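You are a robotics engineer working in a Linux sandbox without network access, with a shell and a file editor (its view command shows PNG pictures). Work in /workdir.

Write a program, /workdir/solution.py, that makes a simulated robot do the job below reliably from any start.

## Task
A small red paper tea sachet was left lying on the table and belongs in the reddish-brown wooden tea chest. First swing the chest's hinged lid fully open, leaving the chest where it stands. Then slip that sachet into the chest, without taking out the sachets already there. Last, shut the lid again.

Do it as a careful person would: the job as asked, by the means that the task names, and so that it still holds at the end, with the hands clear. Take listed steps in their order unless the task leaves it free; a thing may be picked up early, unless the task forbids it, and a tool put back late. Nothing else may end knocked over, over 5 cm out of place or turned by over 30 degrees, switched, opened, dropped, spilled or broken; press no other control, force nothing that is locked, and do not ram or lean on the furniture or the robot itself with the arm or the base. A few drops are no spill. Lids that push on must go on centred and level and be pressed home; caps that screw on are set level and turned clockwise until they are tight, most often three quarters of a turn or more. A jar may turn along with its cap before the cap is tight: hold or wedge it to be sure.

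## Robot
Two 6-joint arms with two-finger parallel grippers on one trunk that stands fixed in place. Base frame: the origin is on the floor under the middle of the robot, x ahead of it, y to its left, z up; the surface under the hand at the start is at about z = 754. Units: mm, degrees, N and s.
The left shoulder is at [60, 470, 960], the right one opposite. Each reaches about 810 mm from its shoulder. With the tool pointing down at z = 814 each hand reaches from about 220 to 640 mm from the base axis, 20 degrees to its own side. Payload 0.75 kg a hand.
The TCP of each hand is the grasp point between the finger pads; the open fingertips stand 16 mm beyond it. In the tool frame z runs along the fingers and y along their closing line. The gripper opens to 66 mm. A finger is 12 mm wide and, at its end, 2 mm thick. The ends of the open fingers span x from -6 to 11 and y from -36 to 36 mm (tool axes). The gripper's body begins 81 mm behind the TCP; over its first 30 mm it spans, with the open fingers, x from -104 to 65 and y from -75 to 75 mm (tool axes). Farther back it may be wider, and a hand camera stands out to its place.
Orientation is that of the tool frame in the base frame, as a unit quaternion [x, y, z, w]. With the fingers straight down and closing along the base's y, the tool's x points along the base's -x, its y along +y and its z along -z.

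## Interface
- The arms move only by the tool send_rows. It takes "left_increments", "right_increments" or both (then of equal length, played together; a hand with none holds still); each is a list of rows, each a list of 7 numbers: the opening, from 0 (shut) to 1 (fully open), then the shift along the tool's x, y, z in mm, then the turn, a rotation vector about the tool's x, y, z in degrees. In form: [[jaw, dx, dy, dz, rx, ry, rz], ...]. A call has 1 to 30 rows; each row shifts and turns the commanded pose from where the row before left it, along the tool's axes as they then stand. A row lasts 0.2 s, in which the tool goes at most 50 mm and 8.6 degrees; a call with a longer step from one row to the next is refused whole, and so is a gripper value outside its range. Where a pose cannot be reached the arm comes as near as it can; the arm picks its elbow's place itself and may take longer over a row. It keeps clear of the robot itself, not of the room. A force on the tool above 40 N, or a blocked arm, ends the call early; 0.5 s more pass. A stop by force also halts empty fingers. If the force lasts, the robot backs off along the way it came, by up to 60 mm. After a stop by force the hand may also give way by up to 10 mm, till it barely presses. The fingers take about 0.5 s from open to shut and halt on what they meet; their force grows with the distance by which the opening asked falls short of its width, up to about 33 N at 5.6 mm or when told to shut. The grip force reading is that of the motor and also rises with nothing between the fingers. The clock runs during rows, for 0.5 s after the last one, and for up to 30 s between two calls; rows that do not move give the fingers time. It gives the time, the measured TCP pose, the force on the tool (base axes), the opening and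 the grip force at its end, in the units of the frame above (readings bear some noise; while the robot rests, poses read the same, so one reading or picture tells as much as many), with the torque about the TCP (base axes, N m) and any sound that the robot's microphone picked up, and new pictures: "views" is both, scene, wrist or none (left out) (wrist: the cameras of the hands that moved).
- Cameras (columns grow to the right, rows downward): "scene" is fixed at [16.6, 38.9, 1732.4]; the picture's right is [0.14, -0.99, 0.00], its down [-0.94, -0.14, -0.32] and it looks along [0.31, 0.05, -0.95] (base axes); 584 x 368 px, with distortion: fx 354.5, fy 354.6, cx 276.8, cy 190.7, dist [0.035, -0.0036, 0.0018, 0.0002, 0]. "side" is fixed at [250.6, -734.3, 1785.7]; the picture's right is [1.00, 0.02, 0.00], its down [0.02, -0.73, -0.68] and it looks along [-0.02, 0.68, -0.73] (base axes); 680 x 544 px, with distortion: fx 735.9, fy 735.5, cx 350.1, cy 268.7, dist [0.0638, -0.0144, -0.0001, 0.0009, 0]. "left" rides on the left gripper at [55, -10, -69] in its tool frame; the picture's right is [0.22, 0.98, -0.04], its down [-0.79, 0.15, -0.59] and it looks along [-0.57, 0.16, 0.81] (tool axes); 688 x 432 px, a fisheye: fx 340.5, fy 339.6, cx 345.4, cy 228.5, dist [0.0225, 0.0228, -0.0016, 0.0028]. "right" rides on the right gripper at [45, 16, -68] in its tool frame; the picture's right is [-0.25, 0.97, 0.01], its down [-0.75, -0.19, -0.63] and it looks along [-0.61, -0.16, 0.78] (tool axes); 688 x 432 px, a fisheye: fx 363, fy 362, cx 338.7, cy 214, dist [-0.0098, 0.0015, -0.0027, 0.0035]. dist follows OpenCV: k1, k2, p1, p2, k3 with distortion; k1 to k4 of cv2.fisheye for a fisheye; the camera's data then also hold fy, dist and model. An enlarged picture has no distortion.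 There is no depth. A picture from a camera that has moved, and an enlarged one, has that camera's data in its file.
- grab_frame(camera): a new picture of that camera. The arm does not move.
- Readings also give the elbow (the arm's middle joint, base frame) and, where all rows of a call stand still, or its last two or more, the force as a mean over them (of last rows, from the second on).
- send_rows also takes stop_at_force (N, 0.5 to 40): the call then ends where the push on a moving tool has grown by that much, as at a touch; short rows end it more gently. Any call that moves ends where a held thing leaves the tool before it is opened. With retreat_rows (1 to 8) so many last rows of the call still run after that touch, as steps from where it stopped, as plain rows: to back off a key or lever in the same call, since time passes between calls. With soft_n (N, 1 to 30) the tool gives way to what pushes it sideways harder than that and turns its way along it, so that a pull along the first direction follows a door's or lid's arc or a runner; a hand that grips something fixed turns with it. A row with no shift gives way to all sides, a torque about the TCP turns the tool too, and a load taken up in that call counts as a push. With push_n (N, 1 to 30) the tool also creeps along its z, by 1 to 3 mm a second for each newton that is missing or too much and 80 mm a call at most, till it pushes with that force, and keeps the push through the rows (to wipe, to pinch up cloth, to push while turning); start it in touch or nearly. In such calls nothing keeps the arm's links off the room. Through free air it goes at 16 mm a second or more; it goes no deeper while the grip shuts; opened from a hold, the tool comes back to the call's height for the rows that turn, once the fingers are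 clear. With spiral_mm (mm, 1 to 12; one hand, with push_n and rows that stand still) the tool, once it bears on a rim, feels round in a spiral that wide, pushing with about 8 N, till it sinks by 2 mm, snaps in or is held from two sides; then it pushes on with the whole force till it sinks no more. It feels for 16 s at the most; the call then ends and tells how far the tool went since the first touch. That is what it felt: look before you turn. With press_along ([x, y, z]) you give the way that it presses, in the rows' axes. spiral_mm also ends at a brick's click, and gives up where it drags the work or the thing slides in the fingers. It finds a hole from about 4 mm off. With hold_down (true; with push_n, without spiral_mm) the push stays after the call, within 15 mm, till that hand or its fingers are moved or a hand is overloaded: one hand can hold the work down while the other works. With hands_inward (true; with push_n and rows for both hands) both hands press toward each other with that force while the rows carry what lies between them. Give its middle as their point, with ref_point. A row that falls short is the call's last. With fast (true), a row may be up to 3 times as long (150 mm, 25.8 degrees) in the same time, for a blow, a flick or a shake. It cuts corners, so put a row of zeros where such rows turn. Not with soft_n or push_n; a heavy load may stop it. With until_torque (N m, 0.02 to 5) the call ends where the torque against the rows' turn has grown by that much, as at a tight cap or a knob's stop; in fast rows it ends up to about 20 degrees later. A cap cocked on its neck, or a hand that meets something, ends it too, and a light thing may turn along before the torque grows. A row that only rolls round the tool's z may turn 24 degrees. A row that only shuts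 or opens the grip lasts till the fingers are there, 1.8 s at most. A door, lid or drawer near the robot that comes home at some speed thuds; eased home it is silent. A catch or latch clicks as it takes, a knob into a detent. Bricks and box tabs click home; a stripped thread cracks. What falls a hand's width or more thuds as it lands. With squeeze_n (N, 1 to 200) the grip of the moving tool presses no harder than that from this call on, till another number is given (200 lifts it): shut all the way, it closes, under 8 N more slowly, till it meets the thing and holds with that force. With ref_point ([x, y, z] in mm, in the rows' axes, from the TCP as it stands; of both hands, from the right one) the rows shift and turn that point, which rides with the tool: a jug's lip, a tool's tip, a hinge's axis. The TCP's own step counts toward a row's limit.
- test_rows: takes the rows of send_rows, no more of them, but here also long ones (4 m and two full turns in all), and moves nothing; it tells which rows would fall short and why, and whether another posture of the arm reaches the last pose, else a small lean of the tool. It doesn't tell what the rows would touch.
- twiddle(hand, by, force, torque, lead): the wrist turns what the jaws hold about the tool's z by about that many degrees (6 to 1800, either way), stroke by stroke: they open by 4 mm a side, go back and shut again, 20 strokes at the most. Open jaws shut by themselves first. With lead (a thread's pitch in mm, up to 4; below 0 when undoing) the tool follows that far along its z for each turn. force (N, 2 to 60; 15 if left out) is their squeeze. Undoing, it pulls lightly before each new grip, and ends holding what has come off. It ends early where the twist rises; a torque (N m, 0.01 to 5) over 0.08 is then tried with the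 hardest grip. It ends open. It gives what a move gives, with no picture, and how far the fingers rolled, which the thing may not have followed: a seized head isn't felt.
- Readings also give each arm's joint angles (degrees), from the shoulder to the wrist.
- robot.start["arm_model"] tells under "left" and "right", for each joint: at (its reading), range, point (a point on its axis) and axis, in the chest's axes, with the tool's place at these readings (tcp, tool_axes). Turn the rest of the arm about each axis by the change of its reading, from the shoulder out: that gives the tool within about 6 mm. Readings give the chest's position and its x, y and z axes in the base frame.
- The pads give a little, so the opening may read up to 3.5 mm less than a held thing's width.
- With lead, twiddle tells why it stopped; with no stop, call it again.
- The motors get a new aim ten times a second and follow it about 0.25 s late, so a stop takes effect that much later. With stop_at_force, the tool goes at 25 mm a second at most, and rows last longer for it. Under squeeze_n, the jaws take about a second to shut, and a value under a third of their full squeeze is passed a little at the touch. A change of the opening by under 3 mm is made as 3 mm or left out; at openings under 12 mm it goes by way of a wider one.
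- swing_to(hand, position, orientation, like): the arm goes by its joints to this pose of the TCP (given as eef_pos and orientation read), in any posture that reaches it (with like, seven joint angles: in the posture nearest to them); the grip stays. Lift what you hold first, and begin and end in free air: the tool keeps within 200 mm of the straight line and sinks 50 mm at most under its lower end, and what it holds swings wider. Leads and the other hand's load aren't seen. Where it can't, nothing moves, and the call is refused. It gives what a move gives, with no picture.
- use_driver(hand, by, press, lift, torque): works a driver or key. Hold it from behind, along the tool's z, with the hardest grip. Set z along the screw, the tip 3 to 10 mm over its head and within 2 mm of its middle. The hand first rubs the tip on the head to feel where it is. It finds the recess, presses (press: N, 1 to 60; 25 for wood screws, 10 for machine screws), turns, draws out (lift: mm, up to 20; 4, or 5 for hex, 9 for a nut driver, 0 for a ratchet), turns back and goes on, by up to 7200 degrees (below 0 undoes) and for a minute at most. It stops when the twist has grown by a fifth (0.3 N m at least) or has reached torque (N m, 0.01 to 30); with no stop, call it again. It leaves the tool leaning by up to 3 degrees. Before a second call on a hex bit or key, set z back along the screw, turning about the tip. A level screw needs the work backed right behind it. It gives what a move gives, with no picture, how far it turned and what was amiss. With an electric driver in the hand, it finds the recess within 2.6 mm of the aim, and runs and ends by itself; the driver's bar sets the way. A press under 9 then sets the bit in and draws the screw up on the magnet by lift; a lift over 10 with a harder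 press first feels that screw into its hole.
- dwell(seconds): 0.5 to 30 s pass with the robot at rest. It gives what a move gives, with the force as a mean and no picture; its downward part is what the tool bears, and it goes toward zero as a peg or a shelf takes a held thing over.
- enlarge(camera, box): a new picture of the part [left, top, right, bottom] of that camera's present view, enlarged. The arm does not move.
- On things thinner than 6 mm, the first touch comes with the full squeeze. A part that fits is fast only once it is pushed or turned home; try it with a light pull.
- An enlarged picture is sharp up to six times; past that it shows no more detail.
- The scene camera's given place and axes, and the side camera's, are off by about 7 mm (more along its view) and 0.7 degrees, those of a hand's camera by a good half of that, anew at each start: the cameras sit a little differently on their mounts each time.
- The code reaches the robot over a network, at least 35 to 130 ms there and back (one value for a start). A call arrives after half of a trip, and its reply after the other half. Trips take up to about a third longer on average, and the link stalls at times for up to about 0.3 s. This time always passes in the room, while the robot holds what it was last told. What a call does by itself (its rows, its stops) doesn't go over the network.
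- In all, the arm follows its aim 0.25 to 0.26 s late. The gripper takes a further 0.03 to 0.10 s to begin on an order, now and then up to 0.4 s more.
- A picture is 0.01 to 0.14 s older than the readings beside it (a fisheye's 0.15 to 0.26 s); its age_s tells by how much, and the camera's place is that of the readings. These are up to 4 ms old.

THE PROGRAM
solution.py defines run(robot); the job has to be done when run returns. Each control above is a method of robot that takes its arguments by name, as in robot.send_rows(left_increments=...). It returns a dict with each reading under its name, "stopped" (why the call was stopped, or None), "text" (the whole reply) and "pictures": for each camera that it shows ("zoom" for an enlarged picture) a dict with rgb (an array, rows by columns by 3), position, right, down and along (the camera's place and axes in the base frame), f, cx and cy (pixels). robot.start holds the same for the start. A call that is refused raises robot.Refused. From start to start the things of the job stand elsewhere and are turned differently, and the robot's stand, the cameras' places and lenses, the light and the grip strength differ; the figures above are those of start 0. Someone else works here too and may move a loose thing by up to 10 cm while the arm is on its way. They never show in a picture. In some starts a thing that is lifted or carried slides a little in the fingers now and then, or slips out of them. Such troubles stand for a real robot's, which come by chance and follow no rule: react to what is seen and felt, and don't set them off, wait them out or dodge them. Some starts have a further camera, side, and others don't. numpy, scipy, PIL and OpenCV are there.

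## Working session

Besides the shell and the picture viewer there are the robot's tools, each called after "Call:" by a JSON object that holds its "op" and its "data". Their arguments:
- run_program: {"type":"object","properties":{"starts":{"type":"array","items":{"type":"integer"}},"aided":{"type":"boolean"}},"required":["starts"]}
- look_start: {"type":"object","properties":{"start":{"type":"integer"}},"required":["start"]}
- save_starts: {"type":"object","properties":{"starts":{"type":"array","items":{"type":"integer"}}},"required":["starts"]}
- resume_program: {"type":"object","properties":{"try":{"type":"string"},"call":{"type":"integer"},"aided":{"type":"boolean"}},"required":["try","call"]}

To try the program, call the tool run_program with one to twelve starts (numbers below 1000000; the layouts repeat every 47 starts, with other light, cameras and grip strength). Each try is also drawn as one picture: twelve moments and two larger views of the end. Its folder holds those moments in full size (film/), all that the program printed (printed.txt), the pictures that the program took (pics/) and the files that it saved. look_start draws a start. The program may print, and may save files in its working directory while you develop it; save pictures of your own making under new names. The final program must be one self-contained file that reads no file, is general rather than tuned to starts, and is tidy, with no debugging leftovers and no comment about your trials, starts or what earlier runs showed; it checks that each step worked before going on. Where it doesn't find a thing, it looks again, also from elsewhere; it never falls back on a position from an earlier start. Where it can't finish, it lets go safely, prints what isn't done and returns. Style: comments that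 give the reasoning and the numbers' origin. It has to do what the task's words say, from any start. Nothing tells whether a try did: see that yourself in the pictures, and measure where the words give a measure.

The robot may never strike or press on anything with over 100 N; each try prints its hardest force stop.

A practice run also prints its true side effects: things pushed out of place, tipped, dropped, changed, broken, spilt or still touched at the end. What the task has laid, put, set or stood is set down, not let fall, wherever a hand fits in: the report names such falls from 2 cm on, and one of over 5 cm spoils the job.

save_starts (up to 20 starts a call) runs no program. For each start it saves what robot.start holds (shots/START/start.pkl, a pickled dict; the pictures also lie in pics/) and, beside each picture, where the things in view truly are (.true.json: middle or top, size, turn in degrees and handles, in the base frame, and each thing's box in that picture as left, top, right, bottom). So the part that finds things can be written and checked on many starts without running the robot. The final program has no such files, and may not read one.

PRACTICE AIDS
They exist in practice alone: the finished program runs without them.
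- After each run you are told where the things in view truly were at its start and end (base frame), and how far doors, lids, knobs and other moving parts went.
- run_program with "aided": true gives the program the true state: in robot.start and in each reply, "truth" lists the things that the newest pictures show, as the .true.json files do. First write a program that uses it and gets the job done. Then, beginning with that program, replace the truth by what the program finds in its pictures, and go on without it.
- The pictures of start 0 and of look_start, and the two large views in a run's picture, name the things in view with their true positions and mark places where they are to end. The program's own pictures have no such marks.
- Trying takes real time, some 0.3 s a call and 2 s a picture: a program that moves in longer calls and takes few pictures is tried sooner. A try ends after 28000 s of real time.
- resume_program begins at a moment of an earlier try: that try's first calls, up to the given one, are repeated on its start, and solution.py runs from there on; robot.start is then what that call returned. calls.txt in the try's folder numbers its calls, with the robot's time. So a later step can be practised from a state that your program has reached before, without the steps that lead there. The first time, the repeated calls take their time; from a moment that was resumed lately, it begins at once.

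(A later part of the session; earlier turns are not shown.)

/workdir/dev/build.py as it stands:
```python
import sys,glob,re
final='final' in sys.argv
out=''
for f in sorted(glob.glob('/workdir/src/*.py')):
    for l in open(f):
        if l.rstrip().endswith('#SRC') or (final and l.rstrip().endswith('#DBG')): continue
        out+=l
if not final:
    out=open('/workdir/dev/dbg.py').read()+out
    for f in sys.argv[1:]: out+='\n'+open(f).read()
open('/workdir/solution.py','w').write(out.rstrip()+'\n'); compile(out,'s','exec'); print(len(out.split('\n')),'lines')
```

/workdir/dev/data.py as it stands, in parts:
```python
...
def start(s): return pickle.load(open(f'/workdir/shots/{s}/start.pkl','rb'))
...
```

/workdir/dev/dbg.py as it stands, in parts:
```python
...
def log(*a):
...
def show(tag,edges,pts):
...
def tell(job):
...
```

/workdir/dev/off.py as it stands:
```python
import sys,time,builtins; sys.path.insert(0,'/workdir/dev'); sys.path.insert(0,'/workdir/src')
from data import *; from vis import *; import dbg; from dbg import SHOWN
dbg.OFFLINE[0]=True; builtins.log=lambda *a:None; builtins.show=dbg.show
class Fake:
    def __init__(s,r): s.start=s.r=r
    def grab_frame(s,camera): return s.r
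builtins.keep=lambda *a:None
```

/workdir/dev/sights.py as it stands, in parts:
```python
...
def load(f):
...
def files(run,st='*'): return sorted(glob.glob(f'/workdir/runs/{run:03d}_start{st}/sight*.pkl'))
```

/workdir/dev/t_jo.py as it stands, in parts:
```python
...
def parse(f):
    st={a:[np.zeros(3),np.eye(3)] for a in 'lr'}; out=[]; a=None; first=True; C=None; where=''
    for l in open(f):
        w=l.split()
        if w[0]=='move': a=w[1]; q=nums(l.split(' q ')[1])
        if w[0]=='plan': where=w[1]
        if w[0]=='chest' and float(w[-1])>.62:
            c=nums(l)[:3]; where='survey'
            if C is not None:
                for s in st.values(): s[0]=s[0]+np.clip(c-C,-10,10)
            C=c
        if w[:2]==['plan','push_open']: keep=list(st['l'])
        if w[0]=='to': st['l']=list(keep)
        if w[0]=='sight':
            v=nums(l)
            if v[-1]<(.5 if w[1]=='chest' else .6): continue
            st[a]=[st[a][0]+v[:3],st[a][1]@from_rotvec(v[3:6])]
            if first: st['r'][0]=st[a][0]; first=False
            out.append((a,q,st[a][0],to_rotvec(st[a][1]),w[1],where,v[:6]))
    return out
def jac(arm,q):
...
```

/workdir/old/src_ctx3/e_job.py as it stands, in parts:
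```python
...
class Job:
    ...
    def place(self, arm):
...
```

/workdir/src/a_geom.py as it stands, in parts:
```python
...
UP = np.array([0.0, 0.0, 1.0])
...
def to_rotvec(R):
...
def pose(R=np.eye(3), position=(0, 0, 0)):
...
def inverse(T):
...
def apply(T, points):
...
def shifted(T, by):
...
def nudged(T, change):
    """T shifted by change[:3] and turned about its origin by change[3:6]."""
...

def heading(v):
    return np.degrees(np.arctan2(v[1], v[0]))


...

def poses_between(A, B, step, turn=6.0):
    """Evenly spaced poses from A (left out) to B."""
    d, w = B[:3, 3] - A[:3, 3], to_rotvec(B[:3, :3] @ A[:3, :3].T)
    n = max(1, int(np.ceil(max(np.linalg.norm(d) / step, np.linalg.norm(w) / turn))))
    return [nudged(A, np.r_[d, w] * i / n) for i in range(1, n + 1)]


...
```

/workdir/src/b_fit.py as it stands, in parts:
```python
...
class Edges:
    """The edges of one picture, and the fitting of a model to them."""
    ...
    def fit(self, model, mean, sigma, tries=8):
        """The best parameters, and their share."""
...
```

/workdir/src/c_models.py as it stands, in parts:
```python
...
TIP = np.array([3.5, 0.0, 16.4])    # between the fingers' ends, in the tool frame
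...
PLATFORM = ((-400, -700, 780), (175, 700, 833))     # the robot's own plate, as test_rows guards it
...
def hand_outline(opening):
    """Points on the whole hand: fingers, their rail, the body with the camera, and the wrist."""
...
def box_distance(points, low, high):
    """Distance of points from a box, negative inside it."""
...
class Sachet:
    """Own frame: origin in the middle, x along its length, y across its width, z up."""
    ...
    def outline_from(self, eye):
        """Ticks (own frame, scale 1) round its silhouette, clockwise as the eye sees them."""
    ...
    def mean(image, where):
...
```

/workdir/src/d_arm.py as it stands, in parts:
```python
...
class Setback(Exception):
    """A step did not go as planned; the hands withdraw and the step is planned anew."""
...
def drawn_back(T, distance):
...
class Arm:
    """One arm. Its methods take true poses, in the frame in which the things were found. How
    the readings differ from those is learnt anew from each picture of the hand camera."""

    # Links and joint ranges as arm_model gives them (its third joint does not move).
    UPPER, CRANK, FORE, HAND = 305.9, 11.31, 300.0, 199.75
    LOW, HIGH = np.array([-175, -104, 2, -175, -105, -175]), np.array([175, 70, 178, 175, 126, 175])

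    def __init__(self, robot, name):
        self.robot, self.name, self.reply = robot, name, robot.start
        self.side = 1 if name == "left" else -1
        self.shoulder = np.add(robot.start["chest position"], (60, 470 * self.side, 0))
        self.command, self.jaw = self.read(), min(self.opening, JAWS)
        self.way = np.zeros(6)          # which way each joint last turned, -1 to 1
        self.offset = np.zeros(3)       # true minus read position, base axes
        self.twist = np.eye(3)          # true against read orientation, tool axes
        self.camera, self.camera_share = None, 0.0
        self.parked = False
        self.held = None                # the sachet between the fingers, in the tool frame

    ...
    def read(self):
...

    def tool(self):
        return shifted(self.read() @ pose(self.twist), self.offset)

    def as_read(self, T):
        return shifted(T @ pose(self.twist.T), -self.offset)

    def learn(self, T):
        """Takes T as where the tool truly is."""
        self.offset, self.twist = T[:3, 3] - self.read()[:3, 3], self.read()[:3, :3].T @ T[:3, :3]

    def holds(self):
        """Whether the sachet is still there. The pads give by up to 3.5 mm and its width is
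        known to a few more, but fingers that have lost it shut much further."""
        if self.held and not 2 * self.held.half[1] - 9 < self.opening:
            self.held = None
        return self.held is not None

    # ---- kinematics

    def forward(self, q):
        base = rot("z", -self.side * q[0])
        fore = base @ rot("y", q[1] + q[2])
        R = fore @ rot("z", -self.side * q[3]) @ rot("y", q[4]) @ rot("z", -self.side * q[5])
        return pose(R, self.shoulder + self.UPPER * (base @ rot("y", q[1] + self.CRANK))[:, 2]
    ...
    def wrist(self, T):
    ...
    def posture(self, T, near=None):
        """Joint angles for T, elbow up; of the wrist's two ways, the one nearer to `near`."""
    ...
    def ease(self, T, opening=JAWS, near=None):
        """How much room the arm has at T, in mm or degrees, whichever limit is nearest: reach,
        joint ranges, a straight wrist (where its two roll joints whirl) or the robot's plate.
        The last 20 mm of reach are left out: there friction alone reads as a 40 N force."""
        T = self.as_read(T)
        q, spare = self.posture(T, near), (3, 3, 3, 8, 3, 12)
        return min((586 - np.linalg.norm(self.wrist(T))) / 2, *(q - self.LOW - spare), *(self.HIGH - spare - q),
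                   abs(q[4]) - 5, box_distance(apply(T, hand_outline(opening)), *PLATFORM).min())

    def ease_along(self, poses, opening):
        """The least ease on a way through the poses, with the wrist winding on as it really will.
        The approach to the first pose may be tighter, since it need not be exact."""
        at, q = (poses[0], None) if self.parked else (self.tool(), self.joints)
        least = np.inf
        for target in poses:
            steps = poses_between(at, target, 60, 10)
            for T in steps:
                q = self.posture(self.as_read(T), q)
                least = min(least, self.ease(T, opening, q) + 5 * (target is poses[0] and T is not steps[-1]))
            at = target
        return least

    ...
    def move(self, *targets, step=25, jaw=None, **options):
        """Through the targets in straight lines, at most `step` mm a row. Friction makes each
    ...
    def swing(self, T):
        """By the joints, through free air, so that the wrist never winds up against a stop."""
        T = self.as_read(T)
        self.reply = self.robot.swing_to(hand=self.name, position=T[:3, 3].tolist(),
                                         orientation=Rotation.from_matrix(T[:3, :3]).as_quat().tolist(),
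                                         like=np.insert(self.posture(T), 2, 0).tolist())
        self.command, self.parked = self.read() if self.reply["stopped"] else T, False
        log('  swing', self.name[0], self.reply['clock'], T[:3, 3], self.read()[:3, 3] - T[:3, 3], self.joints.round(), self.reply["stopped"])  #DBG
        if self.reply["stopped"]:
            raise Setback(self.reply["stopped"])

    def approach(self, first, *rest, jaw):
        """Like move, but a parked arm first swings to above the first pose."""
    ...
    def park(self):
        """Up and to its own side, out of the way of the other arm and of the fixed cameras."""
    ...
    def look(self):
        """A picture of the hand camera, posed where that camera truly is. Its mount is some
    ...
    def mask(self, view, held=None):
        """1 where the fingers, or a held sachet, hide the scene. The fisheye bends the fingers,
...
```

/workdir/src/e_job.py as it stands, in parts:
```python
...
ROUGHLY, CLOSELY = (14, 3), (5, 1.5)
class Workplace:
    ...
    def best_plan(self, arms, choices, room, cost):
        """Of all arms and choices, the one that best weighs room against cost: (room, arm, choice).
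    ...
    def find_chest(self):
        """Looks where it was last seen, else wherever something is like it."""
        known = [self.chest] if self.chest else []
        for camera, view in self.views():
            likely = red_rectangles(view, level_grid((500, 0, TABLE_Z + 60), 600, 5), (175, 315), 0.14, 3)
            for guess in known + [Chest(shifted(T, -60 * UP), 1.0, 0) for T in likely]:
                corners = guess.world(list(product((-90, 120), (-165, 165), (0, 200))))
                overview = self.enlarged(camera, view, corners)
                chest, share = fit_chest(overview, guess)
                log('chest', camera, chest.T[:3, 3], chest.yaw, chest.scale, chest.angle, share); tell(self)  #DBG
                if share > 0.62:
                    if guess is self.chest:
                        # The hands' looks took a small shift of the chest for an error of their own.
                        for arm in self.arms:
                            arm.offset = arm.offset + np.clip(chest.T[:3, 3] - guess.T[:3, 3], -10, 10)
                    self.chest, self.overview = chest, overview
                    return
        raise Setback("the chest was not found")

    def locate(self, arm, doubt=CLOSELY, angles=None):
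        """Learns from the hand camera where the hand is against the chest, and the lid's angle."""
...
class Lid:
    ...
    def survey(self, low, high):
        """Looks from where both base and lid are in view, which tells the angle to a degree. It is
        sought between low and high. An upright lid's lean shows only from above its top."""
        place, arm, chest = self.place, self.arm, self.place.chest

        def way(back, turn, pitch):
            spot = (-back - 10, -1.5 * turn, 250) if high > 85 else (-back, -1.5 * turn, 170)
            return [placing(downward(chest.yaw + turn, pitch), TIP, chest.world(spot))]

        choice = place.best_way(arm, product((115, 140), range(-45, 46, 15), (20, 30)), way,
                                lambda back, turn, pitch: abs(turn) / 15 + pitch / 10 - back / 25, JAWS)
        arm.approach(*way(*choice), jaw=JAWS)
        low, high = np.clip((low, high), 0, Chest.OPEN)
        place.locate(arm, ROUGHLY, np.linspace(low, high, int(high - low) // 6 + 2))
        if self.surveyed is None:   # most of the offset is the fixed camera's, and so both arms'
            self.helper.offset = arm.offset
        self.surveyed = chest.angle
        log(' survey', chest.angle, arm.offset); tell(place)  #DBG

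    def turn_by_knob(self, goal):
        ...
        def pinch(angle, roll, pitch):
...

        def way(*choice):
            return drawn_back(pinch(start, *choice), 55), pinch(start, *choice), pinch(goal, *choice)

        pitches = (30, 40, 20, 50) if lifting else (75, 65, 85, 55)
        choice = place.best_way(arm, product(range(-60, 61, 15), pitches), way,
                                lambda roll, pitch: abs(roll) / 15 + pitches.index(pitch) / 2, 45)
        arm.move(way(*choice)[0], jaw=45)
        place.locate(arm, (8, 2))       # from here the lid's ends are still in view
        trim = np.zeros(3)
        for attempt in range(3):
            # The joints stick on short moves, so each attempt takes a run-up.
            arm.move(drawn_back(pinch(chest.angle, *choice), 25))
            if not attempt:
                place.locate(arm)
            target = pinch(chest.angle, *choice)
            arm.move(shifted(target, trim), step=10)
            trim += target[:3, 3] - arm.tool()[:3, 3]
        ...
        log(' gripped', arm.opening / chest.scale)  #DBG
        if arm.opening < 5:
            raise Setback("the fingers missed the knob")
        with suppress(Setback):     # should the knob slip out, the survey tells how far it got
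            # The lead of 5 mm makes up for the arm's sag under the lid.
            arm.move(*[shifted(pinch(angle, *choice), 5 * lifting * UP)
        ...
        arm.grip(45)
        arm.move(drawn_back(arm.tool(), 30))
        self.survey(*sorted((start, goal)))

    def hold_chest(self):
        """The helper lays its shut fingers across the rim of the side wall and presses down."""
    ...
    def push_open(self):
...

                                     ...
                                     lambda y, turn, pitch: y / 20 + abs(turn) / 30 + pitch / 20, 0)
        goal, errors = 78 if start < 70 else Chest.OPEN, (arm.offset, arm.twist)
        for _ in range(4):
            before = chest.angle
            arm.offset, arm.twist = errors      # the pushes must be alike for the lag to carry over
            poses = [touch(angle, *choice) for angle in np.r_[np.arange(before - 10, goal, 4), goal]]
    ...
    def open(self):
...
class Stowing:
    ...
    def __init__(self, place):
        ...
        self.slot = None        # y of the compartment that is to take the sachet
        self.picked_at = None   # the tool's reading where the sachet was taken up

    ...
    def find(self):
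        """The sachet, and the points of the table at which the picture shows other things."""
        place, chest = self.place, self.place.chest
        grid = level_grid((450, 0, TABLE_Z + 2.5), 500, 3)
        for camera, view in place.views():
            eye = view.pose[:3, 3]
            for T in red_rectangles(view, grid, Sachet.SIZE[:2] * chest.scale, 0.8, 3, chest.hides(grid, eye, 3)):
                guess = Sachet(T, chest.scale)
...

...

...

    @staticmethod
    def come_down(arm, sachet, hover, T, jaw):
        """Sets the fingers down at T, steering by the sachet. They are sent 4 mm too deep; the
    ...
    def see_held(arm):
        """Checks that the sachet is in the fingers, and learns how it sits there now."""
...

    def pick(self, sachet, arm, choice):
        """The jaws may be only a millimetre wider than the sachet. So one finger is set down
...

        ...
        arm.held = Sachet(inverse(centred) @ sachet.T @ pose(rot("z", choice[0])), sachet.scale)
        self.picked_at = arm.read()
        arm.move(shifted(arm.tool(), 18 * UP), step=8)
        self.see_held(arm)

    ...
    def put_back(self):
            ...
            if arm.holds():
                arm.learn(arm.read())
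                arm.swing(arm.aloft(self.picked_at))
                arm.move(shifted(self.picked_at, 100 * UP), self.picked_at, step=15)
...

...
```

```bash
cd /workdir/dev && sed -i "s/        if w\[0\]=='to': st/        if w[0]=='to' and '019' in f: st/; s/            if C is not None:/            if C is not None and '019' in f:/; s/    st={a:\[np.zeros(3)/    keep=0; st={a:[np.zeros(3)/" t_jo.py && cat > t_jo2.py <<'E'
from t_jo import *
D=[]
for f in sorted(glob.glob('../runs/01[6789]_start*/log.txt')):
    try: O=parse(f)
    except Exception as e: continue
    for name in ('left','right'):
        arm=Arm(Fake(start(0)),name); o=[x for x in O if x[0]==name[0]]
        if len(o)<5: continue
        D.append((f[8:-8],name,o,[np.c_[jac(arm,x[1]),np.eye(6)[:,:3]] for x in o],[np.r_[x[2],x[3]] for x in o]))
def solve(A,b,prior,W):
    return np.linalg.lstsq(np.vstack([a*W[:,None] for a in A]+[np.diag(1/np.r_[prior,20,20,20])]),np.r_[np.concatenate([x*W for x in b]),np.zeros(9)],rcond=None)[0]
X=np.array([solve(d[3],d[4],[4]*6,np.array([1/3]*3+[1.]*3)) for d in D if len(d[2])>12]); print(len(X),X.mean(0),X.std(0))
for prior,wr in (([3]*6,1),([1,1,1.5,2,2,2],1),([.7,.7,1,1.5,1.5,1.5],1),([1,1,1.5,2,2,2],.6)):
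  W=np.array([1/3]*3+[wr]*3); E={}
  for f,name,o,A,b in D:
    for i in range(1,len(o)):
        if np.abs(o[i][1]-o[i-1][1]).max()<20: continue
        x=solve(A[:i],b[:i],prior,W); r=b[i-1]-A[i-1]@x
        e=[b[i]-b[i-1],b[i]-A[i]@x-r,b[i]-A[i]@x-r/2,b[i]-A[i]@x]
        k=(o[i-1][4][0]+o[i][4][0],o[i][5][:4] if o[i][5][:4] in('turn','put_','plac') and abs(o[i][1][3])>abs(o[i-1][1][3]) else '')
        E.setdefault(k,[]).append([[np.linalg.norm(v[:3]),np.linalg.norm(v[3:])] for v in e])
  print(prior,wr)
  for k,v in sorted(E.items()): v=np.array(v); print(' ',k,len(v),np.median(v,0).T.ravel(),np.percentile(v,90,axis=0).T.ravel())
E
python3 t_jo2.py | sed 's/  */ /g'
```

```text
18 [ 0.1 -0.1 0. -0.4 0.5 0.1 -4.4 3.3 0. ] [ 0.9 0.9 1.2 2.3 0.9 1.9 10. 10.3 7.7]
[3, 3, 3, 3, 3, 3] 1
 ('cc', '') 46 [7.2 5.1 4.5 3.8 1.9 1.3 1. 1. ] [13.9 11.9 10.2 10.8 4.4 2.7 2.2 2.3]
 ('cc', 'plac') 5 [8. 7.8 5.5 6.5 1.6 2. 1.9 1.7] [9.5 9.1 7.9 9.2 2.4 2.3 2.1 2.6]
 ('cc', 'put_') 3 [8.1 5.3 3.5 5.6 2.9 1.2 1.4 1. ] [17. 6.2 4.6 6.4 4.9 2.3 1.6 1.7]
 ('cc', 'turn') 25 [6.2 4.6 4.6 5.2 2. 1.6 1.4 1.5] [14.6 15.1 14.6 15.8 3.3 2.7 2.7 2.9]
 ('cs', '') 19 [9.4 8.4 7.8 6.5 2.9 3. 2.7 2.4] [18.8 19.8 17.8 17.8 7.1 4.4 4.4 3.5]
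 ('sc', '') 4 [11.3 8.6 8.7 8.8 6.1 2.8 2.6 2.2] [14. 13.7 13.5 13.3 8.8 4.1 3.8 3.9]
 ('sc', 'plac') 8 [6.6 4.3 3.9 3.7 1.8 1. 0.9 0.9] [9.2 7.9 7.7 7.7 3. 2. 2. 2.1]
 ('sc', 'put_') 5 [5.8 6. 6. 6.1 2.1 1.3 1.3 1.4] [8.1 9.1 8.9 8.8 6.8 3. 2.6 2.2]
 ('ss', '') 59 [2.7 2.1 2. 2.6 1.3 0.7 0.6 0.8] [4.6 4.3 4. 4.4 2.9 1.9 1.9 2.3]
[1, 1, 1.5, 2, 2, 2] 1
 ('cc', '') 46 [7.2 4.9 4.3 3.7 1.9 1.2 1.1 1. ] [13.9 12.1 9.9 10.6 4.4 2.7 2.2 2.2]
 ('cc', 'plac') 5 [8. 7.6 5.2 6.4 1.6 1.9 1.9 1.5] [9.5 8.6 7.8 9.2 2.4 2.3 2. 2.5]
 ('cc', 'put_') 3 [8.1 5.4 3.9 5.7 2.9 1.3 1.5 1. ] [17. 6.2 4.7 6.7 4.9 2.3 1.6 1.7]
 ('cc', 'turn') 25 [6.2 4.9 4.1 5.1 2. 1.5 1.4 1.4] [14.6 14.6 14.7 15.1 3.3 2.7 2.8 2.9]
 ('cs', '') 19 [9.4 9. 6.8 5.9 2.9 2.8 2.5 2.3] [18.8 19.6 16.6 13.3 7.1 4.4 4. 3.2]
 ('sc', '') 4 [11.3 8.3 8.4 8.7 6.1 2.9 2.7 2.3] [14. 13.5 13.4 13.5 8.8 4.1 3.9 3.9]
 ('sc', 'plac') 8 [6.6 4.3 3.9 3.6 1.8 1. 0.9 0.9] [9.2 7.5 7.4 7.4 3. 2.1 2.1 2.1]
 ('sc', 'put_') 5 [5.8 5.7 5.8 5.9 2.1 1.3 1.4 1.5] [8.1 7.2 7.7 8.2 6.8 3.1 2.6 2.2]
 ('ss', '') 59 [2.7 2.4 2.1 2.6 1.3 0.8 0.6 0.9] [4.6 4.4 4. 4.7 2.9 1.9 1.9 2.2]
[0.7, 0.7, 1, 1.5, 1.5, 1.5] 1
 ('cc', '') 46 [7.2 4.9 4.2 3.7 1.9 1.2 1.1 1.1] [13.9 12.2 10. 9.9 4.4 2.7 2.2 2.2]
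 ('cc', 'plac') 5 [8. 7.5 5.2 6.4 1.6 1.8 1.8 1.5] [9.5 8.4 7.7 9.2 2.4 2.2 1.9 2.4]
 ('cc', 'put_') 3 [8.1 5.4 4.1 5.8 2.9 1.3 1.5 0.9] [17. 6.2 4.7 6.8 4.9 2.3 1.6 1.8]
 ('cc', 'turn') 25 [6.2 5.1 4.3 5. 2. 1.5 1.4 1.5] [14.6 13.9 14.4 15. 3.3 2.7 2.8 3. ]
 ('cs', '') 19 [9.4 9. 6.6 5.9 2.9 2.7 2.4 2.2] [18.8 19.4 16.4 13.2 7.1 4.4 4. 3.1]
 ('sc', '') 4 [11.3 8.1 8.3 8.6 6.1 3. 2.8 2.3] [14. 13.4 13.4 13.6 8.8 4.2 3.9 3.9]
 ('sc', 'plac') 8 [6.6 4.4 3.9 3.6 1.8 1. 0.9 1. ] [9.2 7.4 7.3 7.3 3. 2.1 2.1 2.1]
 ('sc', 'put_') 5 [5.8 5.6 5.7 5.8 2.1 1.4 1.5 1.6] [8.1 6.7 7.4 8. 6.8 3.1 2.6 2.2]
 ('ss', '') 59 [2.7 2.4 2.2 2.5 1.3 0.8 0.7 0.9] [4.6 4.1 3.8 4.8 2.9 1.9 1.9 2.1]
[1, 1, 1.5, 2, 2, 2] 0.6
 ('cc', '') 46 [7.2 4.7 4. 3.7 1.9 1.4 1.3 1.1] [13.9 11.8 10.3 10.7 4.4 2.8 2.2 2.3]
 ('cc', 'plac') 5 [8. 7.8 4.9 6.1 1.6 1.9 1.8 1.6] [9.5 8.6 7.9 9. 2.4 2.3 2.1 2.5]
 ('cc', 'put_') 3 [8.1 5.9 4.3 5.8 2.9 1.5 1.7 1.2] [17. 6.2 4.7 6.3 4.9 2.3 1.7 2.1]
 ('cc', 'turn') 25 [6.2 4.7 5.1 5.5 2. 1.5 1.6 1.9] [14.6 15.4 14.8 14.9 3.3 2.6 2.8 3. ]
 ('cs', '') 19 [9.4 9.1 7. 6.2 2.9 2.4 2.4 2.3] [18.8 19.9 16.7 14.1 7.1 4.2 3.8 3.1]
 ('sc', '') 4 [11.3 8.3 8.5 8.8 6.1 3.1 2.8 2.3] [14. 13.4 13.4 13.6 8.8 4.4 4. 4. ]
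 ('sc', 'plac') 8 [6.6 4.1 3.8 3.6 1.8 1. 0.8 1. ] [9.2 7.3 7.1 7. 3. 2.3 2.2 2.1]
 ('sc', 'put_') 5 [5.8 5.6 5.6 5.6 2.1 1.5 1.5 1.8] [8.1 7.3 7.7 8. 6.8 3.2 2.6 2. ]
 ('ss', '') 59 [2.7 2. 2. 2.5 1.3 0.8 0.7 1. ] [4.6 4.3 4. 4.7 2.9 1.9 1.9 2.2]
```

```bash
cd /workdir && python3 dev/mont.py /tmp/m.png 2 688 runs/019_start11/fit24_* runs/019_start11/fit25_* runs/019_start11/fit27_*  runs/019_start11/fit30_*
```

```text
(no output)
```

View /tmp/m.png

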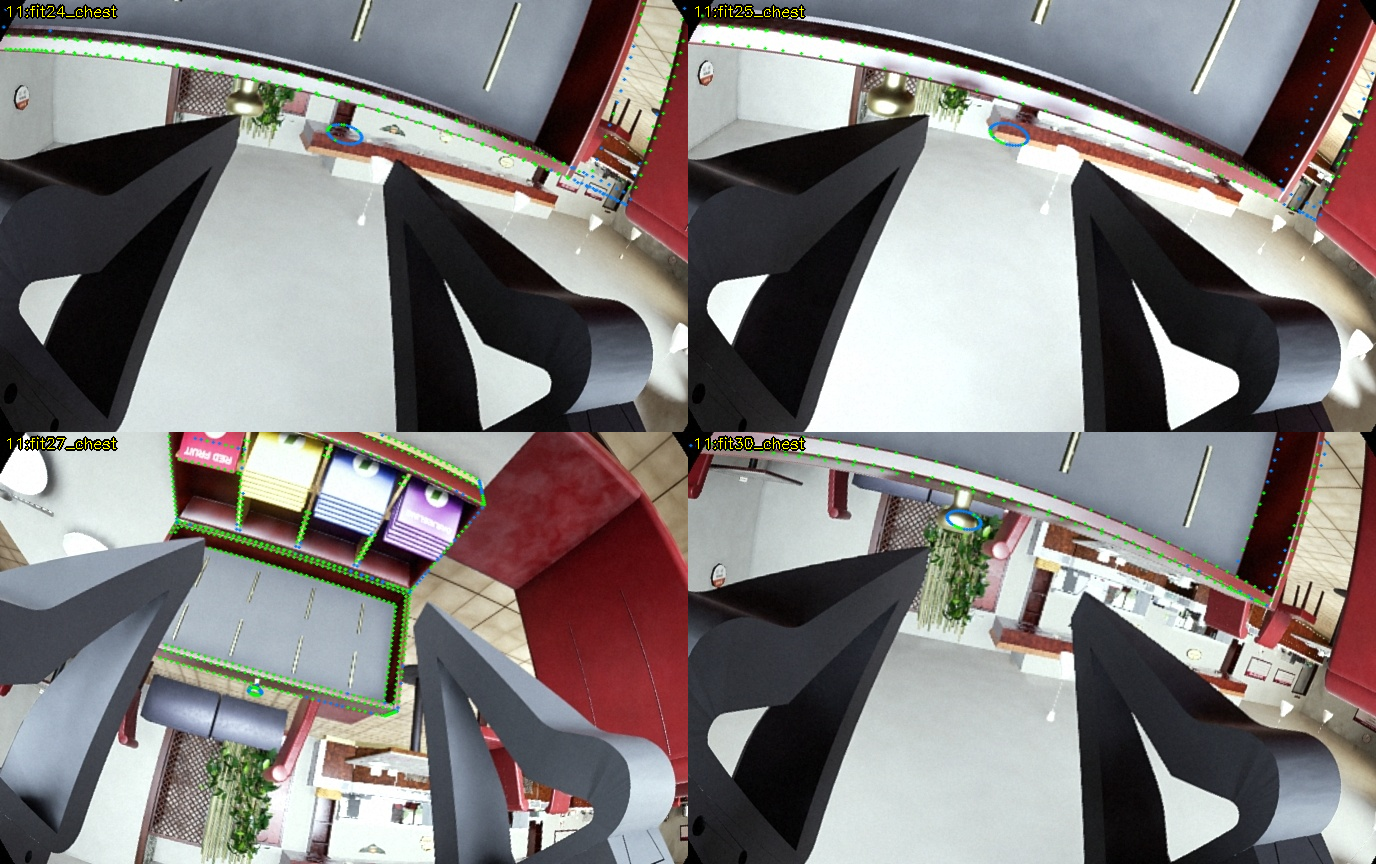

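```bash
cd /workdir && cat > dev/ed.py <<'E'
def sub(f,a,b):
    f='/workdir/src/'+f; s=open(f).read(); assert s.count(a)==1,(f,a,s.count(a)); open(f,'w').write(s.replace(a,b))
def between(f,a,z,b):
    f='/workdir/src/'+f; s=open(f).read(); assert s.count(a)==1,(f,a,s.count(a)); i=s.index(a); j=s.index(z,i); open(f,'w').write(s[:i]+b+s[j:])
A,B,C,D,J='a_geom.py','b_fit.py','c_models.py','d_arm.py','e_job.py'
E
cd dev && python3 - <<'E'
from ed import *
between(A,'def poses_between','\n\n\n# ---','''def poses_between(A, B, step, turn=6.0):
    """Evenly spaced poses from A (left out) to B."""
    change = nudge(A, B)
    n = max(1, int(np.ceil(max(np.linalg.norm(change[:3]) / step, np.linalg.norm(change[3:]) / turn))))
    return [nudged(A, change * i / n) for i in range(1, n + 1)]''')
sub(A,'def heading(v):','''def nudge(A, B):
    """The change that takes A to B."""
    return np.r_[B[:3, 3] - A[:3, 3], to_rotvec(B[:3, :3] @ A[:3, :3].T)]


def heading(v):''')
sub(D,'''    the readings differ from those is learnt anew from each picture of the hand camera."""''','''    the readings differ from those is learnt from the pictures of the hand camera."""''')
between(D,'        self.offset = np.zeros(3) ','        self.camera, self.camera_share','''        # A Kalman filter's state and covariance: the offsets of the six joints, which add up to
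        # the stated 2 to 6 degrees, and the shift that the fixed camera's error gives all things.
        self.estimate, self.covariance = np.zeros(9), np.diag([1, 1, 1.5, 2, 2, 2, 15, 15, 15]) ** 2
        self.errors = np.zeros(6), np.zeros(3), np.eye(3)   # in use: of joints, position, tool axes
''')
between(D,'    def tool(self):','    def holds','''    def tool(self):
        bias, offset, twist = self.errors
        return shifted(self.forward(self.posture(self.read(), self.joints) + bias) @ pose(twist), offset)

    def joints_for(self, T, near=None):
        """The joint readings at which the tool truly is at T."""
        bias, offset, twist = self.errors
        return self.posture(shifted(T @ pose(twist.T), -offset), near) - bias

    def learn(self, T):
        """Takes T as where the tool truly is. The joints' offsets carry over to other postures;
        what they leave unexplained is kept as well, but holds only nearby."""
        q = self.posture(self.read(), self.joints)
        H = np.column_stack([nudge(self.forward(q), self.forward(q + d)) for d in np.eye(6)] + [np.eye(6, 3)])
        news, P = nudge(self.forward(q), T) - H @ self.estimate, self.covariance
        spread = H @ P @ H.T + np.diag([3, 3, 3, 1, 1, 1]) ** 2
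        spread *= max(1, news @ np.linalg.solve(spread, news) / 12)     # an odd look counts for less
        gain = P @ H.T @ np.linalg.inv(spread)
        self.estimate, self.covariance = self.estimate + gain @ news, P - gain @ H @ P
        expected = self.forward(q + self.estimate[:6])
        self.errors = self.estimate[:6], T[:3, 3] - expected[:3, 3], expected[:3, :3].T @ T[:3, :3]

''')
sub(D,'''        T = self.as_read(T)
        q, spare = self.posture(T, near), (3, 3, 3, 8, 3, 12)
        return min((586 - np.linalg.norm(self.wrist(T))) / 2, *(q - self.LOW - spare), *(self.HIGH - spare - q),
                   abs(q[4]) - 5, box_distance(apply(T, hand_outline(opening)), *PLATFORM).min())''','''        q, spare = self.joints_for(T, near), (3, 3, 3, 8, 3, 12)
        return min((586 - np.linalg.norm(self.wrist(T) - self.errors[1])) / 2,
                   *(q - self.LOW - spare), *(self.HIGH - spare - q), abs(q[4]) - 5,
                   box_distance(apply(self.forward(q), hand_outline(opening)), *PLATFORM).min())''')
sub(D,'q = self.posture(self.as_read(T), q)','q = self.joints_for(T, q)')
sub(D,'''                T = self.as_read(T)
                before, q = q, self.posture(T, q)''','''                before, q = q, self.joints_for(T, q)''')
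sub(D,'''        T = self.as_read(T)
        self.reply = self.robot.swing_to(''','''        self.errors = self.estimate[:6], self.estimate[6:], np.eye(3)
        q = self.joints_for(T)
        T = self.forward(q)
        self.reply = self.robot.swing_to(''')
sub(D,'np.insert(self.posture(T), 2, 0)','np.insert(q, 2, 0)')
s=open('/workdir/src/'+D).read().rstrip()+'''

    def check_held(self):
        """Checks that the sachet is in the fingers, and learns how it sits there now. The pads
        leave it free to slide along itself and to swing about the closing line, but little else.
        Close by, glare may bleach it, so edges of any colour count."""
        view = self.look()
        if not self.holds():
            raise Setback("the sachet is not in the fingers")
        edges, held = Edges(view), self.held
        edges.hidden = self.mask(view)
        shape = held.outline_from(self.camera[:3, 3]) * held.scale
        x, share = edges.fit(lambda x: apply(inverse(self.camera) @ nudged(held.T, x), shape),
                             np.zeros(6), [5, 1, 2.5, 1.5, 6, 1.5])
        show('held', edges, apply(inverse(self.camera) @ nudged(held.T, x), shape))  #DBG
        log(' HELD', nudged(held.T, x)[:3, 3], x[3:], share, self.opening); tell(self)  #DBG
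        if share > 0.6:
            self.held = Sachet(nudged(held.T, x), held.scale)


'''
open('/workdir/src/'+D,'w').write(s)
between(J,'    @staticmethod\n    def see_held','    def pick(','')
s=open('/workdir/src/'+J).read().replace('self.see_held(arm)','arm.check_held()'); open('/workdir/src/'+J,'w').write(s)
between(J,'                    if guess is self.chest:','                    self.chest, self.overview','')
sub(J,'''        if self.surveyed is None:   # most of the offset is the fixed camera's, and so both arms'
            self.helper.offset = arm.offset
''','''        if self.surveyed is None:   # the fixed camera's error is the same for both arms
            self.helper.estimate[6:] = arm.estimate[6:]
''')
sub(J,"chest.angle, arm.offset); tell","chest.angle, arm.estimate, arm.errors[1] - arm.estimate[6:], to_rotvec(arm.errors[2])); tell")
sub(J,"Chest.OPEN, (arm.offset, arm.twist)","Chest.OPEN, arm.errors")
sub(J,"            arm.offset, arm.twist = errors      # the","            arm.errors = errors     # the")
sub(J,"        self.picked_at = None   # the tool's reading where","        self.picked_at = None   # the tool's pose where")
sub(J,"self.picked_at = arm.read()","self.picked_at = arm.tool()")
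sub(J,"                arm.learn(arm.read())\n","")
between(J,'        def way(*choice):\n            return drawn_back(pinch','        trim = np','''        def way(*choice):
            return drawn_back(pinch(start, *choice), 85), pinch(start, *choice), pinch(goal, *choice)

        def plan(arm):
            pitches = (30, 40, 20, 50) if lifting else (75, 65, 85, 55)
            return place.best_plan([arm], product(range(-60, 61, 15), pitches),
                                   lambda arm, *choice: arm.ease_along(way(*choice), 45),
                                   lambda roll, pitch: abs(roll) / 15 + pitches.index(pitch) / 2)

        room, arm, choice = plan(self.arm)
        if room < 1 and self.helper.parked:     # a far chest that faces the other shoulder
            room, arm, choice = max((room, arm, choice), plan(self.helper), key=lambda p: p[0])
        log('plan', 'turn_by_knob', arm.name, room, choice)  #DBG
        place.approach(arm, way(*choice)[0], jaw=45)
        place.locate(arm, (8, 2) if arm is self.arm else ROUGHLY)   # the lid's ends are still in view
''')
sub(J,'''        place, arm, chest = self.place, self.arm, self.place.chest
        start, lifting''','''        place, chest = self.place, self.place.chest
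        start, lifting''')
sub(J,'''        place.approach(arm, way(*choice)[0], jaw=45)
''','''        if arm is self.helper:
            self.arm.park()
        arm.approach(way(*choice)[0], jaw=45)
''')
sub(J,'''        arm.move(drawn_back(arm.tool(), 30))
        self.survey(*sorted''','''        arm.move(drawn_back(arm.tool(), 30))
        if arm is self.helper:
            arm.park()
        self.survey(*sorted''')
E
cat > t_h.py <<'E'
from sights import *
import dbg
builtins.tell=lambda a:None
out=[];rg=np.random.default_rng(1)
for f in files(17)+files(18)+files(19):
    d,v,a,c=load(f)
    if not d['held']: continue
    a.look=lambda:v; H=a.held; r=[]
    for k in range(3):
        dbg.SHOWN.clear(); L=[]; builtins.log=lambda *x:L.append(x)
        a.held=Sachet(nudged(H.T,[np.zeros(6),np.array([9,0,0,0,-14,0]),np.array([-9,0,0,0,14,0])][k]),H.scale); a.check_held(); r.append(np.r_[nudge(H.T,a.held.T)[[0,2,4]],L[0][3]*10])
        if not k: im=dbg.SHOWN[-1][0:300,150:530].copy(); cv2.putText(im,d['tag'],(5,25),0,.8,(0,255,255),2); out.append(cv2.resize(im,None,fx=.5,fy=.5,interpolation=cv2.INTER_AREA))
    print(d['tag'],H.T[[0,2],3],r[0],*[np.abs(x-r[0]).max().round() for x in r[1:]])
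while len(out)%8: out.append(0*out[0])
cv2.imwrite('/tmp/m.png',np.vstack([np.hstack(out[i:i+8]) for i in range(0,len(out),8)])[:,:,::-1])
E
python3 t_h.py | sed 's/  */ /g' | paste - -
```

```text
0:10 [18.1 23.3] [-0.9 1.7 -1.5 8.7] 4.0 14.0	0:11 [17.5 24.3] [-1. 1.9 -1.6 8.7] 3.0 2.0
0:12 [17.9 23.7] [-0.5 2.7 -2.5 8.7] 1.0 8.0	23:10 [14.4 17.4] [-0. -0.2 0.5 8.3] 0.0 0.0
23:11 [16.4 16.7] [-0.1 -0.1 0.2 8.1] 0.0 1.0	33:11 [11.9 15.8] [ 0. 0.4 -0.8 7.8] 3.0 0.0
33:12 [10.4 16. ] [ 3.4 -0.4 -6.3 7.9] 0.0 0.0	39:10 [17.5 22.4] [0. 0. 0. 3.7] 14.0 14.0
39:11 [17.5 22.4] [0. 0. 0. 5.9] 14.0 14.0	42:10 [15.3 20.8] [ 0.5 -0.5 -0.6 8. ] 1.0 1.0
42:11 [17.3 19.7] [-1. 0.8 0.1 8.5] 1.0 0.0	7:11 [16.6 16.3] [ 0.2 -0.1 0.3 8.3] 1.0 0.0
7:12 [18.1 10.7] [ 0.1 1.3 -2.7 7.1] 2.0 3.0	0:10 [17.2 23.5] [-1.2 1.5 -0.8 8.3] 1.0 4.0
0:11 [17.6 24.1] [-1.6 2.4 -0. 8.7] 4.0 6.0	11:10 [ 9.4 14.5] [ 0. 0. -0.5 8.1] 0.0 5.0
11:11 [10.9 13.7] [-1.1 0.7 1.3 7.7] 1.0 0.0	33:10 [13.7 18.1] [-0.3 -0.5 4.4 6.3] 2.0 10.0
33:11 [15.4 11.8] [ 0.1 1.1 -2.2 6.6] 7.0 2.0	42:11 [16.7 22.4] [-0.6 -0.2 1.4 7.8] 2.0 1.0
42:12 [17.4 22.2] [-0.8 0.2 1.7 7.9] 4.0 1.0	7:10 [14.7 14.4] [ 1.7 0. -2.7 8.6] 0.0 2.0
7:11 [13.8 14.7] [ 2.5 -0.3 -5.5 7.9] 0.0 0.0	
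```

View /tmp/m.png

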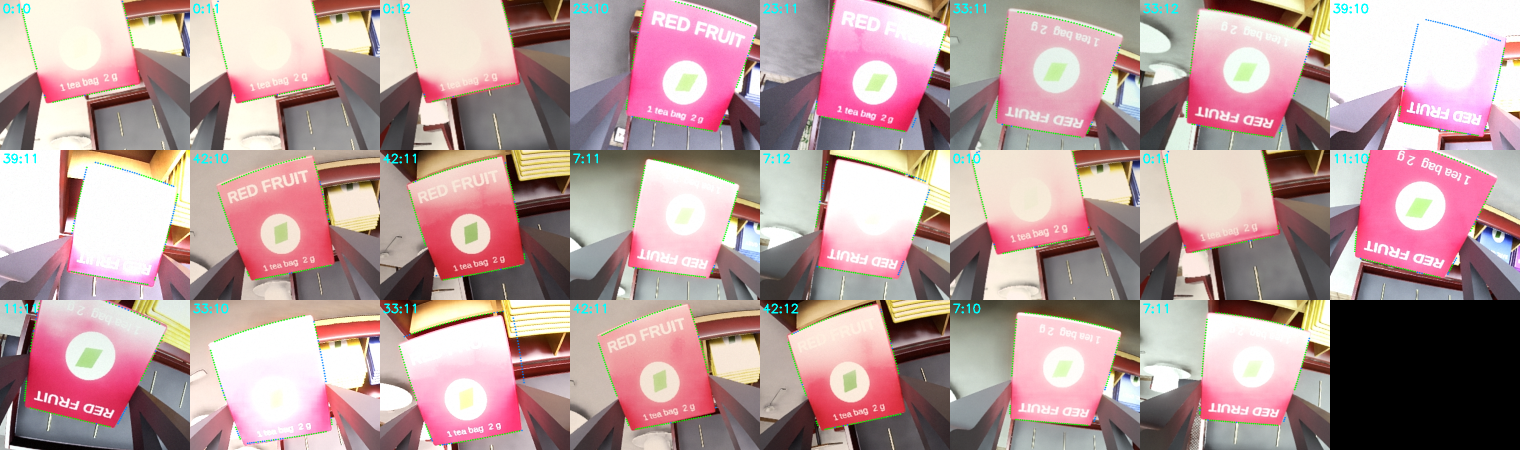

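```bash
cd /workdir/dev && python3 - <<'E'
from ed import *
between(D,'        shape = held.outline_from(self.camera[:3, 3])','\n\n\n','''        pinch = pose(held.T[:3, :3], TIP - held.half * UP)
        shape = held.outline_from(self.camera[:3, 3]) * held.scale

        def moved(x):
            return pinch @ nudged(np.eye(4), x) @ inverse(pinch) @ held.T

        def model(x):
            return apply(inverse(self.camera) @ moved(x), shape)

        x, share = edges.fit(model, np.zeros(6), [5, 1, 1.2, 1.5, 7, 1.5])
        show('held', edges, model(x))  #DBG
        log(' HELD', moved(x)[:3, 3], x, edges.share(model, 0 * x), share, self.opening); tell(self)  #DBG
        if share > max(0.6, edges.share(model, 0 * x) + 0.15):
            self.held = Sachet(moved(x), held.scale)''')
sub(J,"0.8, 3, chest.hides","0.8, 5, chest.hides")
E
python3 t_h.py | sed 's/  */ /g' | paste - - ; cd ..; python3 dev/build.py; grep "^sachet" runs/019_start0/log.txt
```

```text
0:10 [18.1 23.3] [0. 0. 0. 8.2] 15.0 7.0	0:11 [17.5 24.3] [0. 0. 0. 8.3] 16.0 5.0
0:12 [17.9 23.7] [0. 0. 0. 7.6] 16.0 5.0	23:10 [14.4 17.4] [0. 0. 0. 8.2] 6.0 6.0
23:11 [16.4 16.7] [0. 0. 0. 7.8] 5.0 6.0	33:11 [11.9 15.8] [0. 0. 0. 7.8] 6.0 7.0
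33:12 [10.4 16. ] [ 3.4 -0.4 -6.4 6. ] 3.0 5.0	39:10 [17.5 22.4] [0. 0. 0. 2.8] 14.0 14.0
39:11 [17.5 22.4] [0. 0. 0. 4.8] 14.0 14.0	42:10 [15.3 20.8] [0. 0. 0. 8.1] 6.0 6.0
42:11 [17.3 19.7] [-0.9 0.8 -0. 6.2] 12.0 4.0	7:11 [16.6 16.3] [0. 0. 0. 7.5] 5.0 6.0
7:12 [18.1 10.7] [0. 0. 0. 6.2] 6.0 5.0	0:10 [17.2 23.5] [0. 0. 0. 7.7] 15.0 5.0
0:11 [17.6 24.1] [0. 0. 0. 8.] 15.0 6.0	11:10 [ 9.4 14.5] [0. 0. 0. 8.] 6.0 5.0
11:11 [10.9 13.7] [0. 0. 0. 7.5] 5.0 6.0	33:10 [13.7 18.1] [0. 0. 0. 5.3] 4.0 14.0
33:11 [15.4 11.8] [0. 0. 0. 5.8] 20.0 5.0	42:11 [16.7 22.4] [0. 0. 0. 7.6] 6.0 4.0
42:12 [17.4 22.2] [0. 0. 0. 6.4] 14.0 4.0	7:10 [14.7 14.4] [0. 0. 0. 7.4] 5.0 6.0
7:11 [13.8 14.7] [ 2.5 -0.2 -5.5 5.3] 2.0 5.0	
1438 lines
sachet scene [ 234.3 -368.   752.5] 87.2 w 49.65 55.36 0.42
sachet scene [ 253.7 -234.7  752.5] 174.74 w 54.04 55.36 0.45
sachet scene [219.5 -55.5 752.5] 37.04 w 54.93 55.36 0.88
sachet scene [ 234.2 -368.2  752.5] 86.82 w 49.31 55.36 0.42
sachet scene [ 253.6 -234.7  752.5] 174.72 w 53.97 55.36 0.45
sachet scene [237.1 -53.9 752.5] 37.27 w 54.88 55.36 0.93
```

Call:
{"op": "run_program", "data": {"starts": [11,21,8,43,16,12], "aided": true}}

```text
start 11: the program ran to its end; ended at 222 s after 199 calls; force stops 0; side effects: none; picture: runs/020_start11/film.png
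truly, at the start (base frame, mm): tea chest lid middle [461.0, 272.0, 828.0], turned to -0.0 degrees (shut 0.0, open 92.0); tea sachet middle [225.0, 56.0, 754.0], turned 177.0 degrees; tea chest middle [462.0, 272.0, 776.0], turned -85.0 degrees; fork middle [390.0, -271.0, 758.0], turned -121.0 degrees
truly, at the end (base frame, mm): tea chest lid middle [460.0, 271.0, 828.0], turned to -0.0 degrees (shut 0.0, open 92.0); tea sachet middle [423.0, 148.0, 781.0], turned 93.0 degrees; napkin middle [271.0, -264.0, 753.0], its own corners [[315.0, -167.0, 752.0], [315.0, -168.0, 754.0], [316.0, -357.0, 753.0], [318.0, -357.0, 752.0]], 52% lying open; fork middle [390.0, -271.0, 758.0], turned -121.0 degrees; tea chest middle [460.0, 271.0, 776.0], turned -87.0 degrees
truly, parts that move: tea chest lid turns from 0 (shut) to 92 (open) degrees: -0 at the start, -0 to 91.7 on the way, -0 at the end
Done: the sachet is in the chest and the lid is shut.

start 21: the program ran to its end; ended at 207 s after 184 calls; force stops 0; side effects: none; picture: runs/020_start21/film.png
truly, at the start (base frame, mm): tea chest lid middle [589.0, 38.0, 851.0], turned to 15.1 degrees (shut 0.0, open 92.0); tea sachet middle [398.0, -81.0, 760.0], turned -139.0 degrees; tea sachet middle [485.0, 112.0, 795.0], turned -65.0 degrees; tea sachet middle [517.0, 44.0, 795.0], turned -65.0 degrees; tea sachet middle [548.0, -22.0, 795.0], turned -65.0 degrees; tea chest middle [580.0, 34.0, 781.0], turned -65.0 degrees
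truly, at the end (base frame, mm): tea chest lid middle [588.0, 39.0, 831.0], turned to -0.0 degrees (shut 0.0, open 92.0); tea sachet middle [594.0, -79.0, 786.0], turned -67.0 degrees; napkin middle [412.0, -439.0, 758.0], its own corners [[450.0, -340.0, 758.0], [450.0, -341.0, 759.0], [463.0, -529.0, 759.0], [465.0, -529.0, 758.0]], 52% lying open
truly, parts that move: tea chest lid turns from 0 (shut) to 92 (open) degrees: 15.1 at the start, -0 to 92 on the way, -0 at the end
Done: the sachet is in the chest and the lid is shut.

start 8: the program ran to its end; ended at 185 s after 177 calls; force stops 0; side effects: none; picture: runs/020_start8/film.png
truly, at the start (base frame, mm): tea chest lid middle [489.0, 326.0, 826.0], turned to 12.4 degrees (shut 0.0, open 92.0); tea sachet middle [353.0, 129.0, 744.0], turned -61.0 degrees; tea sachet middle [435.0, 431.0, 776.0], turned -91.0 degrees; tea sachet middle [434.0, 361.0, 776.0], turned -91.0 degrees; tea sachet middle [432.0, 293.0, 776.0], turned -91.0 degrees; fork middle [420.0, -226.0, 748.0], turned -98.0 degrees; napkin middle [304.0, -236.0, 742.0], its own corners [[348.0, -140.0, 742.0], [348.0, -141.0, 743.0], [348.0, -329.0, 743.0], [350.0, -329.0, 742.0]], 52% lying open; tea chest middle [482.0, 326.0, 763.0], turned -91.0 degrees; bread plate middle [584.0, -180.0, 752.0], turned 76.0 degrees
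truly, at the end (base frame, mm): tea chest lid middle [479.0, 324.0, 810.0], turned to -0.0 degrees (shut 0.0, open 92.0); tea sachet middle [437.0, 218.0, 768.0], turned -92.0 degrees; napkin middle [304.0, -236.0, 742.0], its own corners [[348.0, -140.0, 742.0], [348.0, -141.0, 743.0], [348.0, -329.0, 743.0], [350.0, -329.0, 742.0]], 52% lying open; tea chest middle [479.0, 324.0, 763.0], turned -92.0 degrees; fork middle [420.0, -226.0, 748.0], turned -98.0 degrees
truly, parts that move: tea chest lid turns from 0 (shut) to 92 (open) degrees: 12.4 at the start, -0 to 92 on the way, -0 at the end
Done: the sachet is in the chest and the lid is shut.

start 43: the program ran to its end; ended at 201 s after 185 calls; force stops 0; side effects: none; picture: runs/020_start43/film.png
truly, at the start (base frame, mm): tea chest lid middle [584.0, 68.0, 843.0], turned to 7.9 degrees (shut 0.0, open 92.0); tea sachet middle [453.0, -110.0, 760.0], turned 84.0 degrees; tea sachet middle [496.0, 160.0, 795.0], turned -73.0 degrees; tea sachet middle [518.0, 87.0, 795.0], turned -73.0 degrees; tea chest middle [580.0, 66.0, 781.0], turned -73.0 degrees
truly, at the end (base frame, mm): tea chest lid middle [575.0, 74.0, 832.0], turned to -0.0 degrees (shut 0.0, open 92.0); tea sachet middle [572.0, -46.0, 786.0], turned -71.0 degrees; napkin middle [395.0, -393.0, 758.0], its own corners [[439.0, -297.0, 758.0], [438.0, -298.0, 759.0], [440.0, -486.0, 758.0], [442.0, -486.0, 758.0]], 52% lying open; fork middle [533.0, -339.0, 763.0], turned -88.0 degrees
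truly, parts that move: tea chest lid turns from 0 (shut) to 92 (open) degrees: 7.9 at the start, -0 to 92 on the way, -0 at the end
Done: the sachet is in the chest and the lid is shut.

start 16: the program ran to its end; ended at 256 s after 234 calls; force stops 3, the hardest at 40 N; side effects: none; picture: runs/020_start16/film.png
truly, at the start (base frame, mm): tea chest lid middle [461.0, 176.0, 824.0], turned to 8.4 degrees (shut 0.0, open 92.0); tea sachet middle [331.0, -122.0, 746.0], turned 57.0 degrees; tea sachet middle [447.0, 113.0, 779.0], turned -45.0 degrees; tea sachet middle [398.0, 163.0, 779.0], turned -45.0 degrees; tea sachet middle [348.0, 213.0, 779.0], turned -45.0 degrees; tea chest middle [458.0, 173.0, 765.0], turned -45.0 degrees
truly, at the end (base frame, mm): tea chest lid middle [449.0, 166.0, 813.0], turned to -0.0 degrees (shut 0.0, open 92.0); tea sachet middle [490.0, 61.0, 770.0], turned 132.0 degrees
truly, parts that move: tea chest lid turns from 0 (shut) to 92 (open) degrees: 8.4 at the start, -0 to 92 on the way, -0 at the end
Setback while trying to put the sachet into the chest: stopped in row 9 (right hand): the force on the tool passed its limit at 40 N (the readings are from after the stop); the commanded pose is now the measured one
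Setback while trying to put the sachet into the chest: stopped in row 9 (right hand): the force on the tool passed its limit at 40 N (the readings are from after the stop); the commanded pose is now the measured one
Setback while trying to put the sachet into the chest: stopped in row 9 (right hand): the force on the tool passed its limit at 40 N (the readings are from after the stop); the commanded pose is now the measured one
Done: the sachet is in the chest and the lid is shut.

start 12: the program ran to its end; ended at 193 s after 178 calls; force stops 0; side effects: none; picture: runs/020_start12/film.png
truly, at the start (base frame, mm): tea chest lid middle [597.0, 40.0, 858.0], turned to 17.1 degrees (shut 0.0, open 92.0); tea sachet middle [414.0, -132.0, 760.0], turned -23.0 degrees; tea sachet middle [545.0, 164.0, 796.0], turned -97.0 degrees; tea sachet middle [535.0, 87.0, 796.0], turned -97.0 degrees; tea sachet middle [525.0, 11.0, 796.0], turned -97.0 degrees; napkin middle [373.0, -384.0, 758.0], its own corners [[421.0, -289.0, 758.0], [420.0, -290.0, 759.0], [414.0, -478.0, 758.0], [417.0, -478.0, 758.0]], 52% lying open; tea chest middle [585.0, 42.0, 781.0], turned -97.0 degrees; fork middle [496.0, -385.0, 763.0], turned -103.0 degrees
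truly, at the end (base frame, mm): tea chest lid middle [590.0, 36.0, 834.0], turned to -0.0 degrees (shut 0.0, open 92.0); tea sachet middle [531.0, -73.0, 787.0], turned -98.0 degrees; napkin middle [373.0, -384.0, 758.0], its own corners [[421.0, -289.0, 758.0], [420.0, -290.0, 759.0], [414.0, -478.0, 758.0], [417.0, -478.0, 758.0]], 52% lying open; fork middle [496.0, -385.0, 763.0], turned -103.0 degrees
truly, parts that move: tea chest lid turns from 0 (shut) to 92 (open) degrees: 17.1 at the start, -0 to 92 on the way, -0 at the end
Done: the sachet is in the chest and the lid is shut.
```

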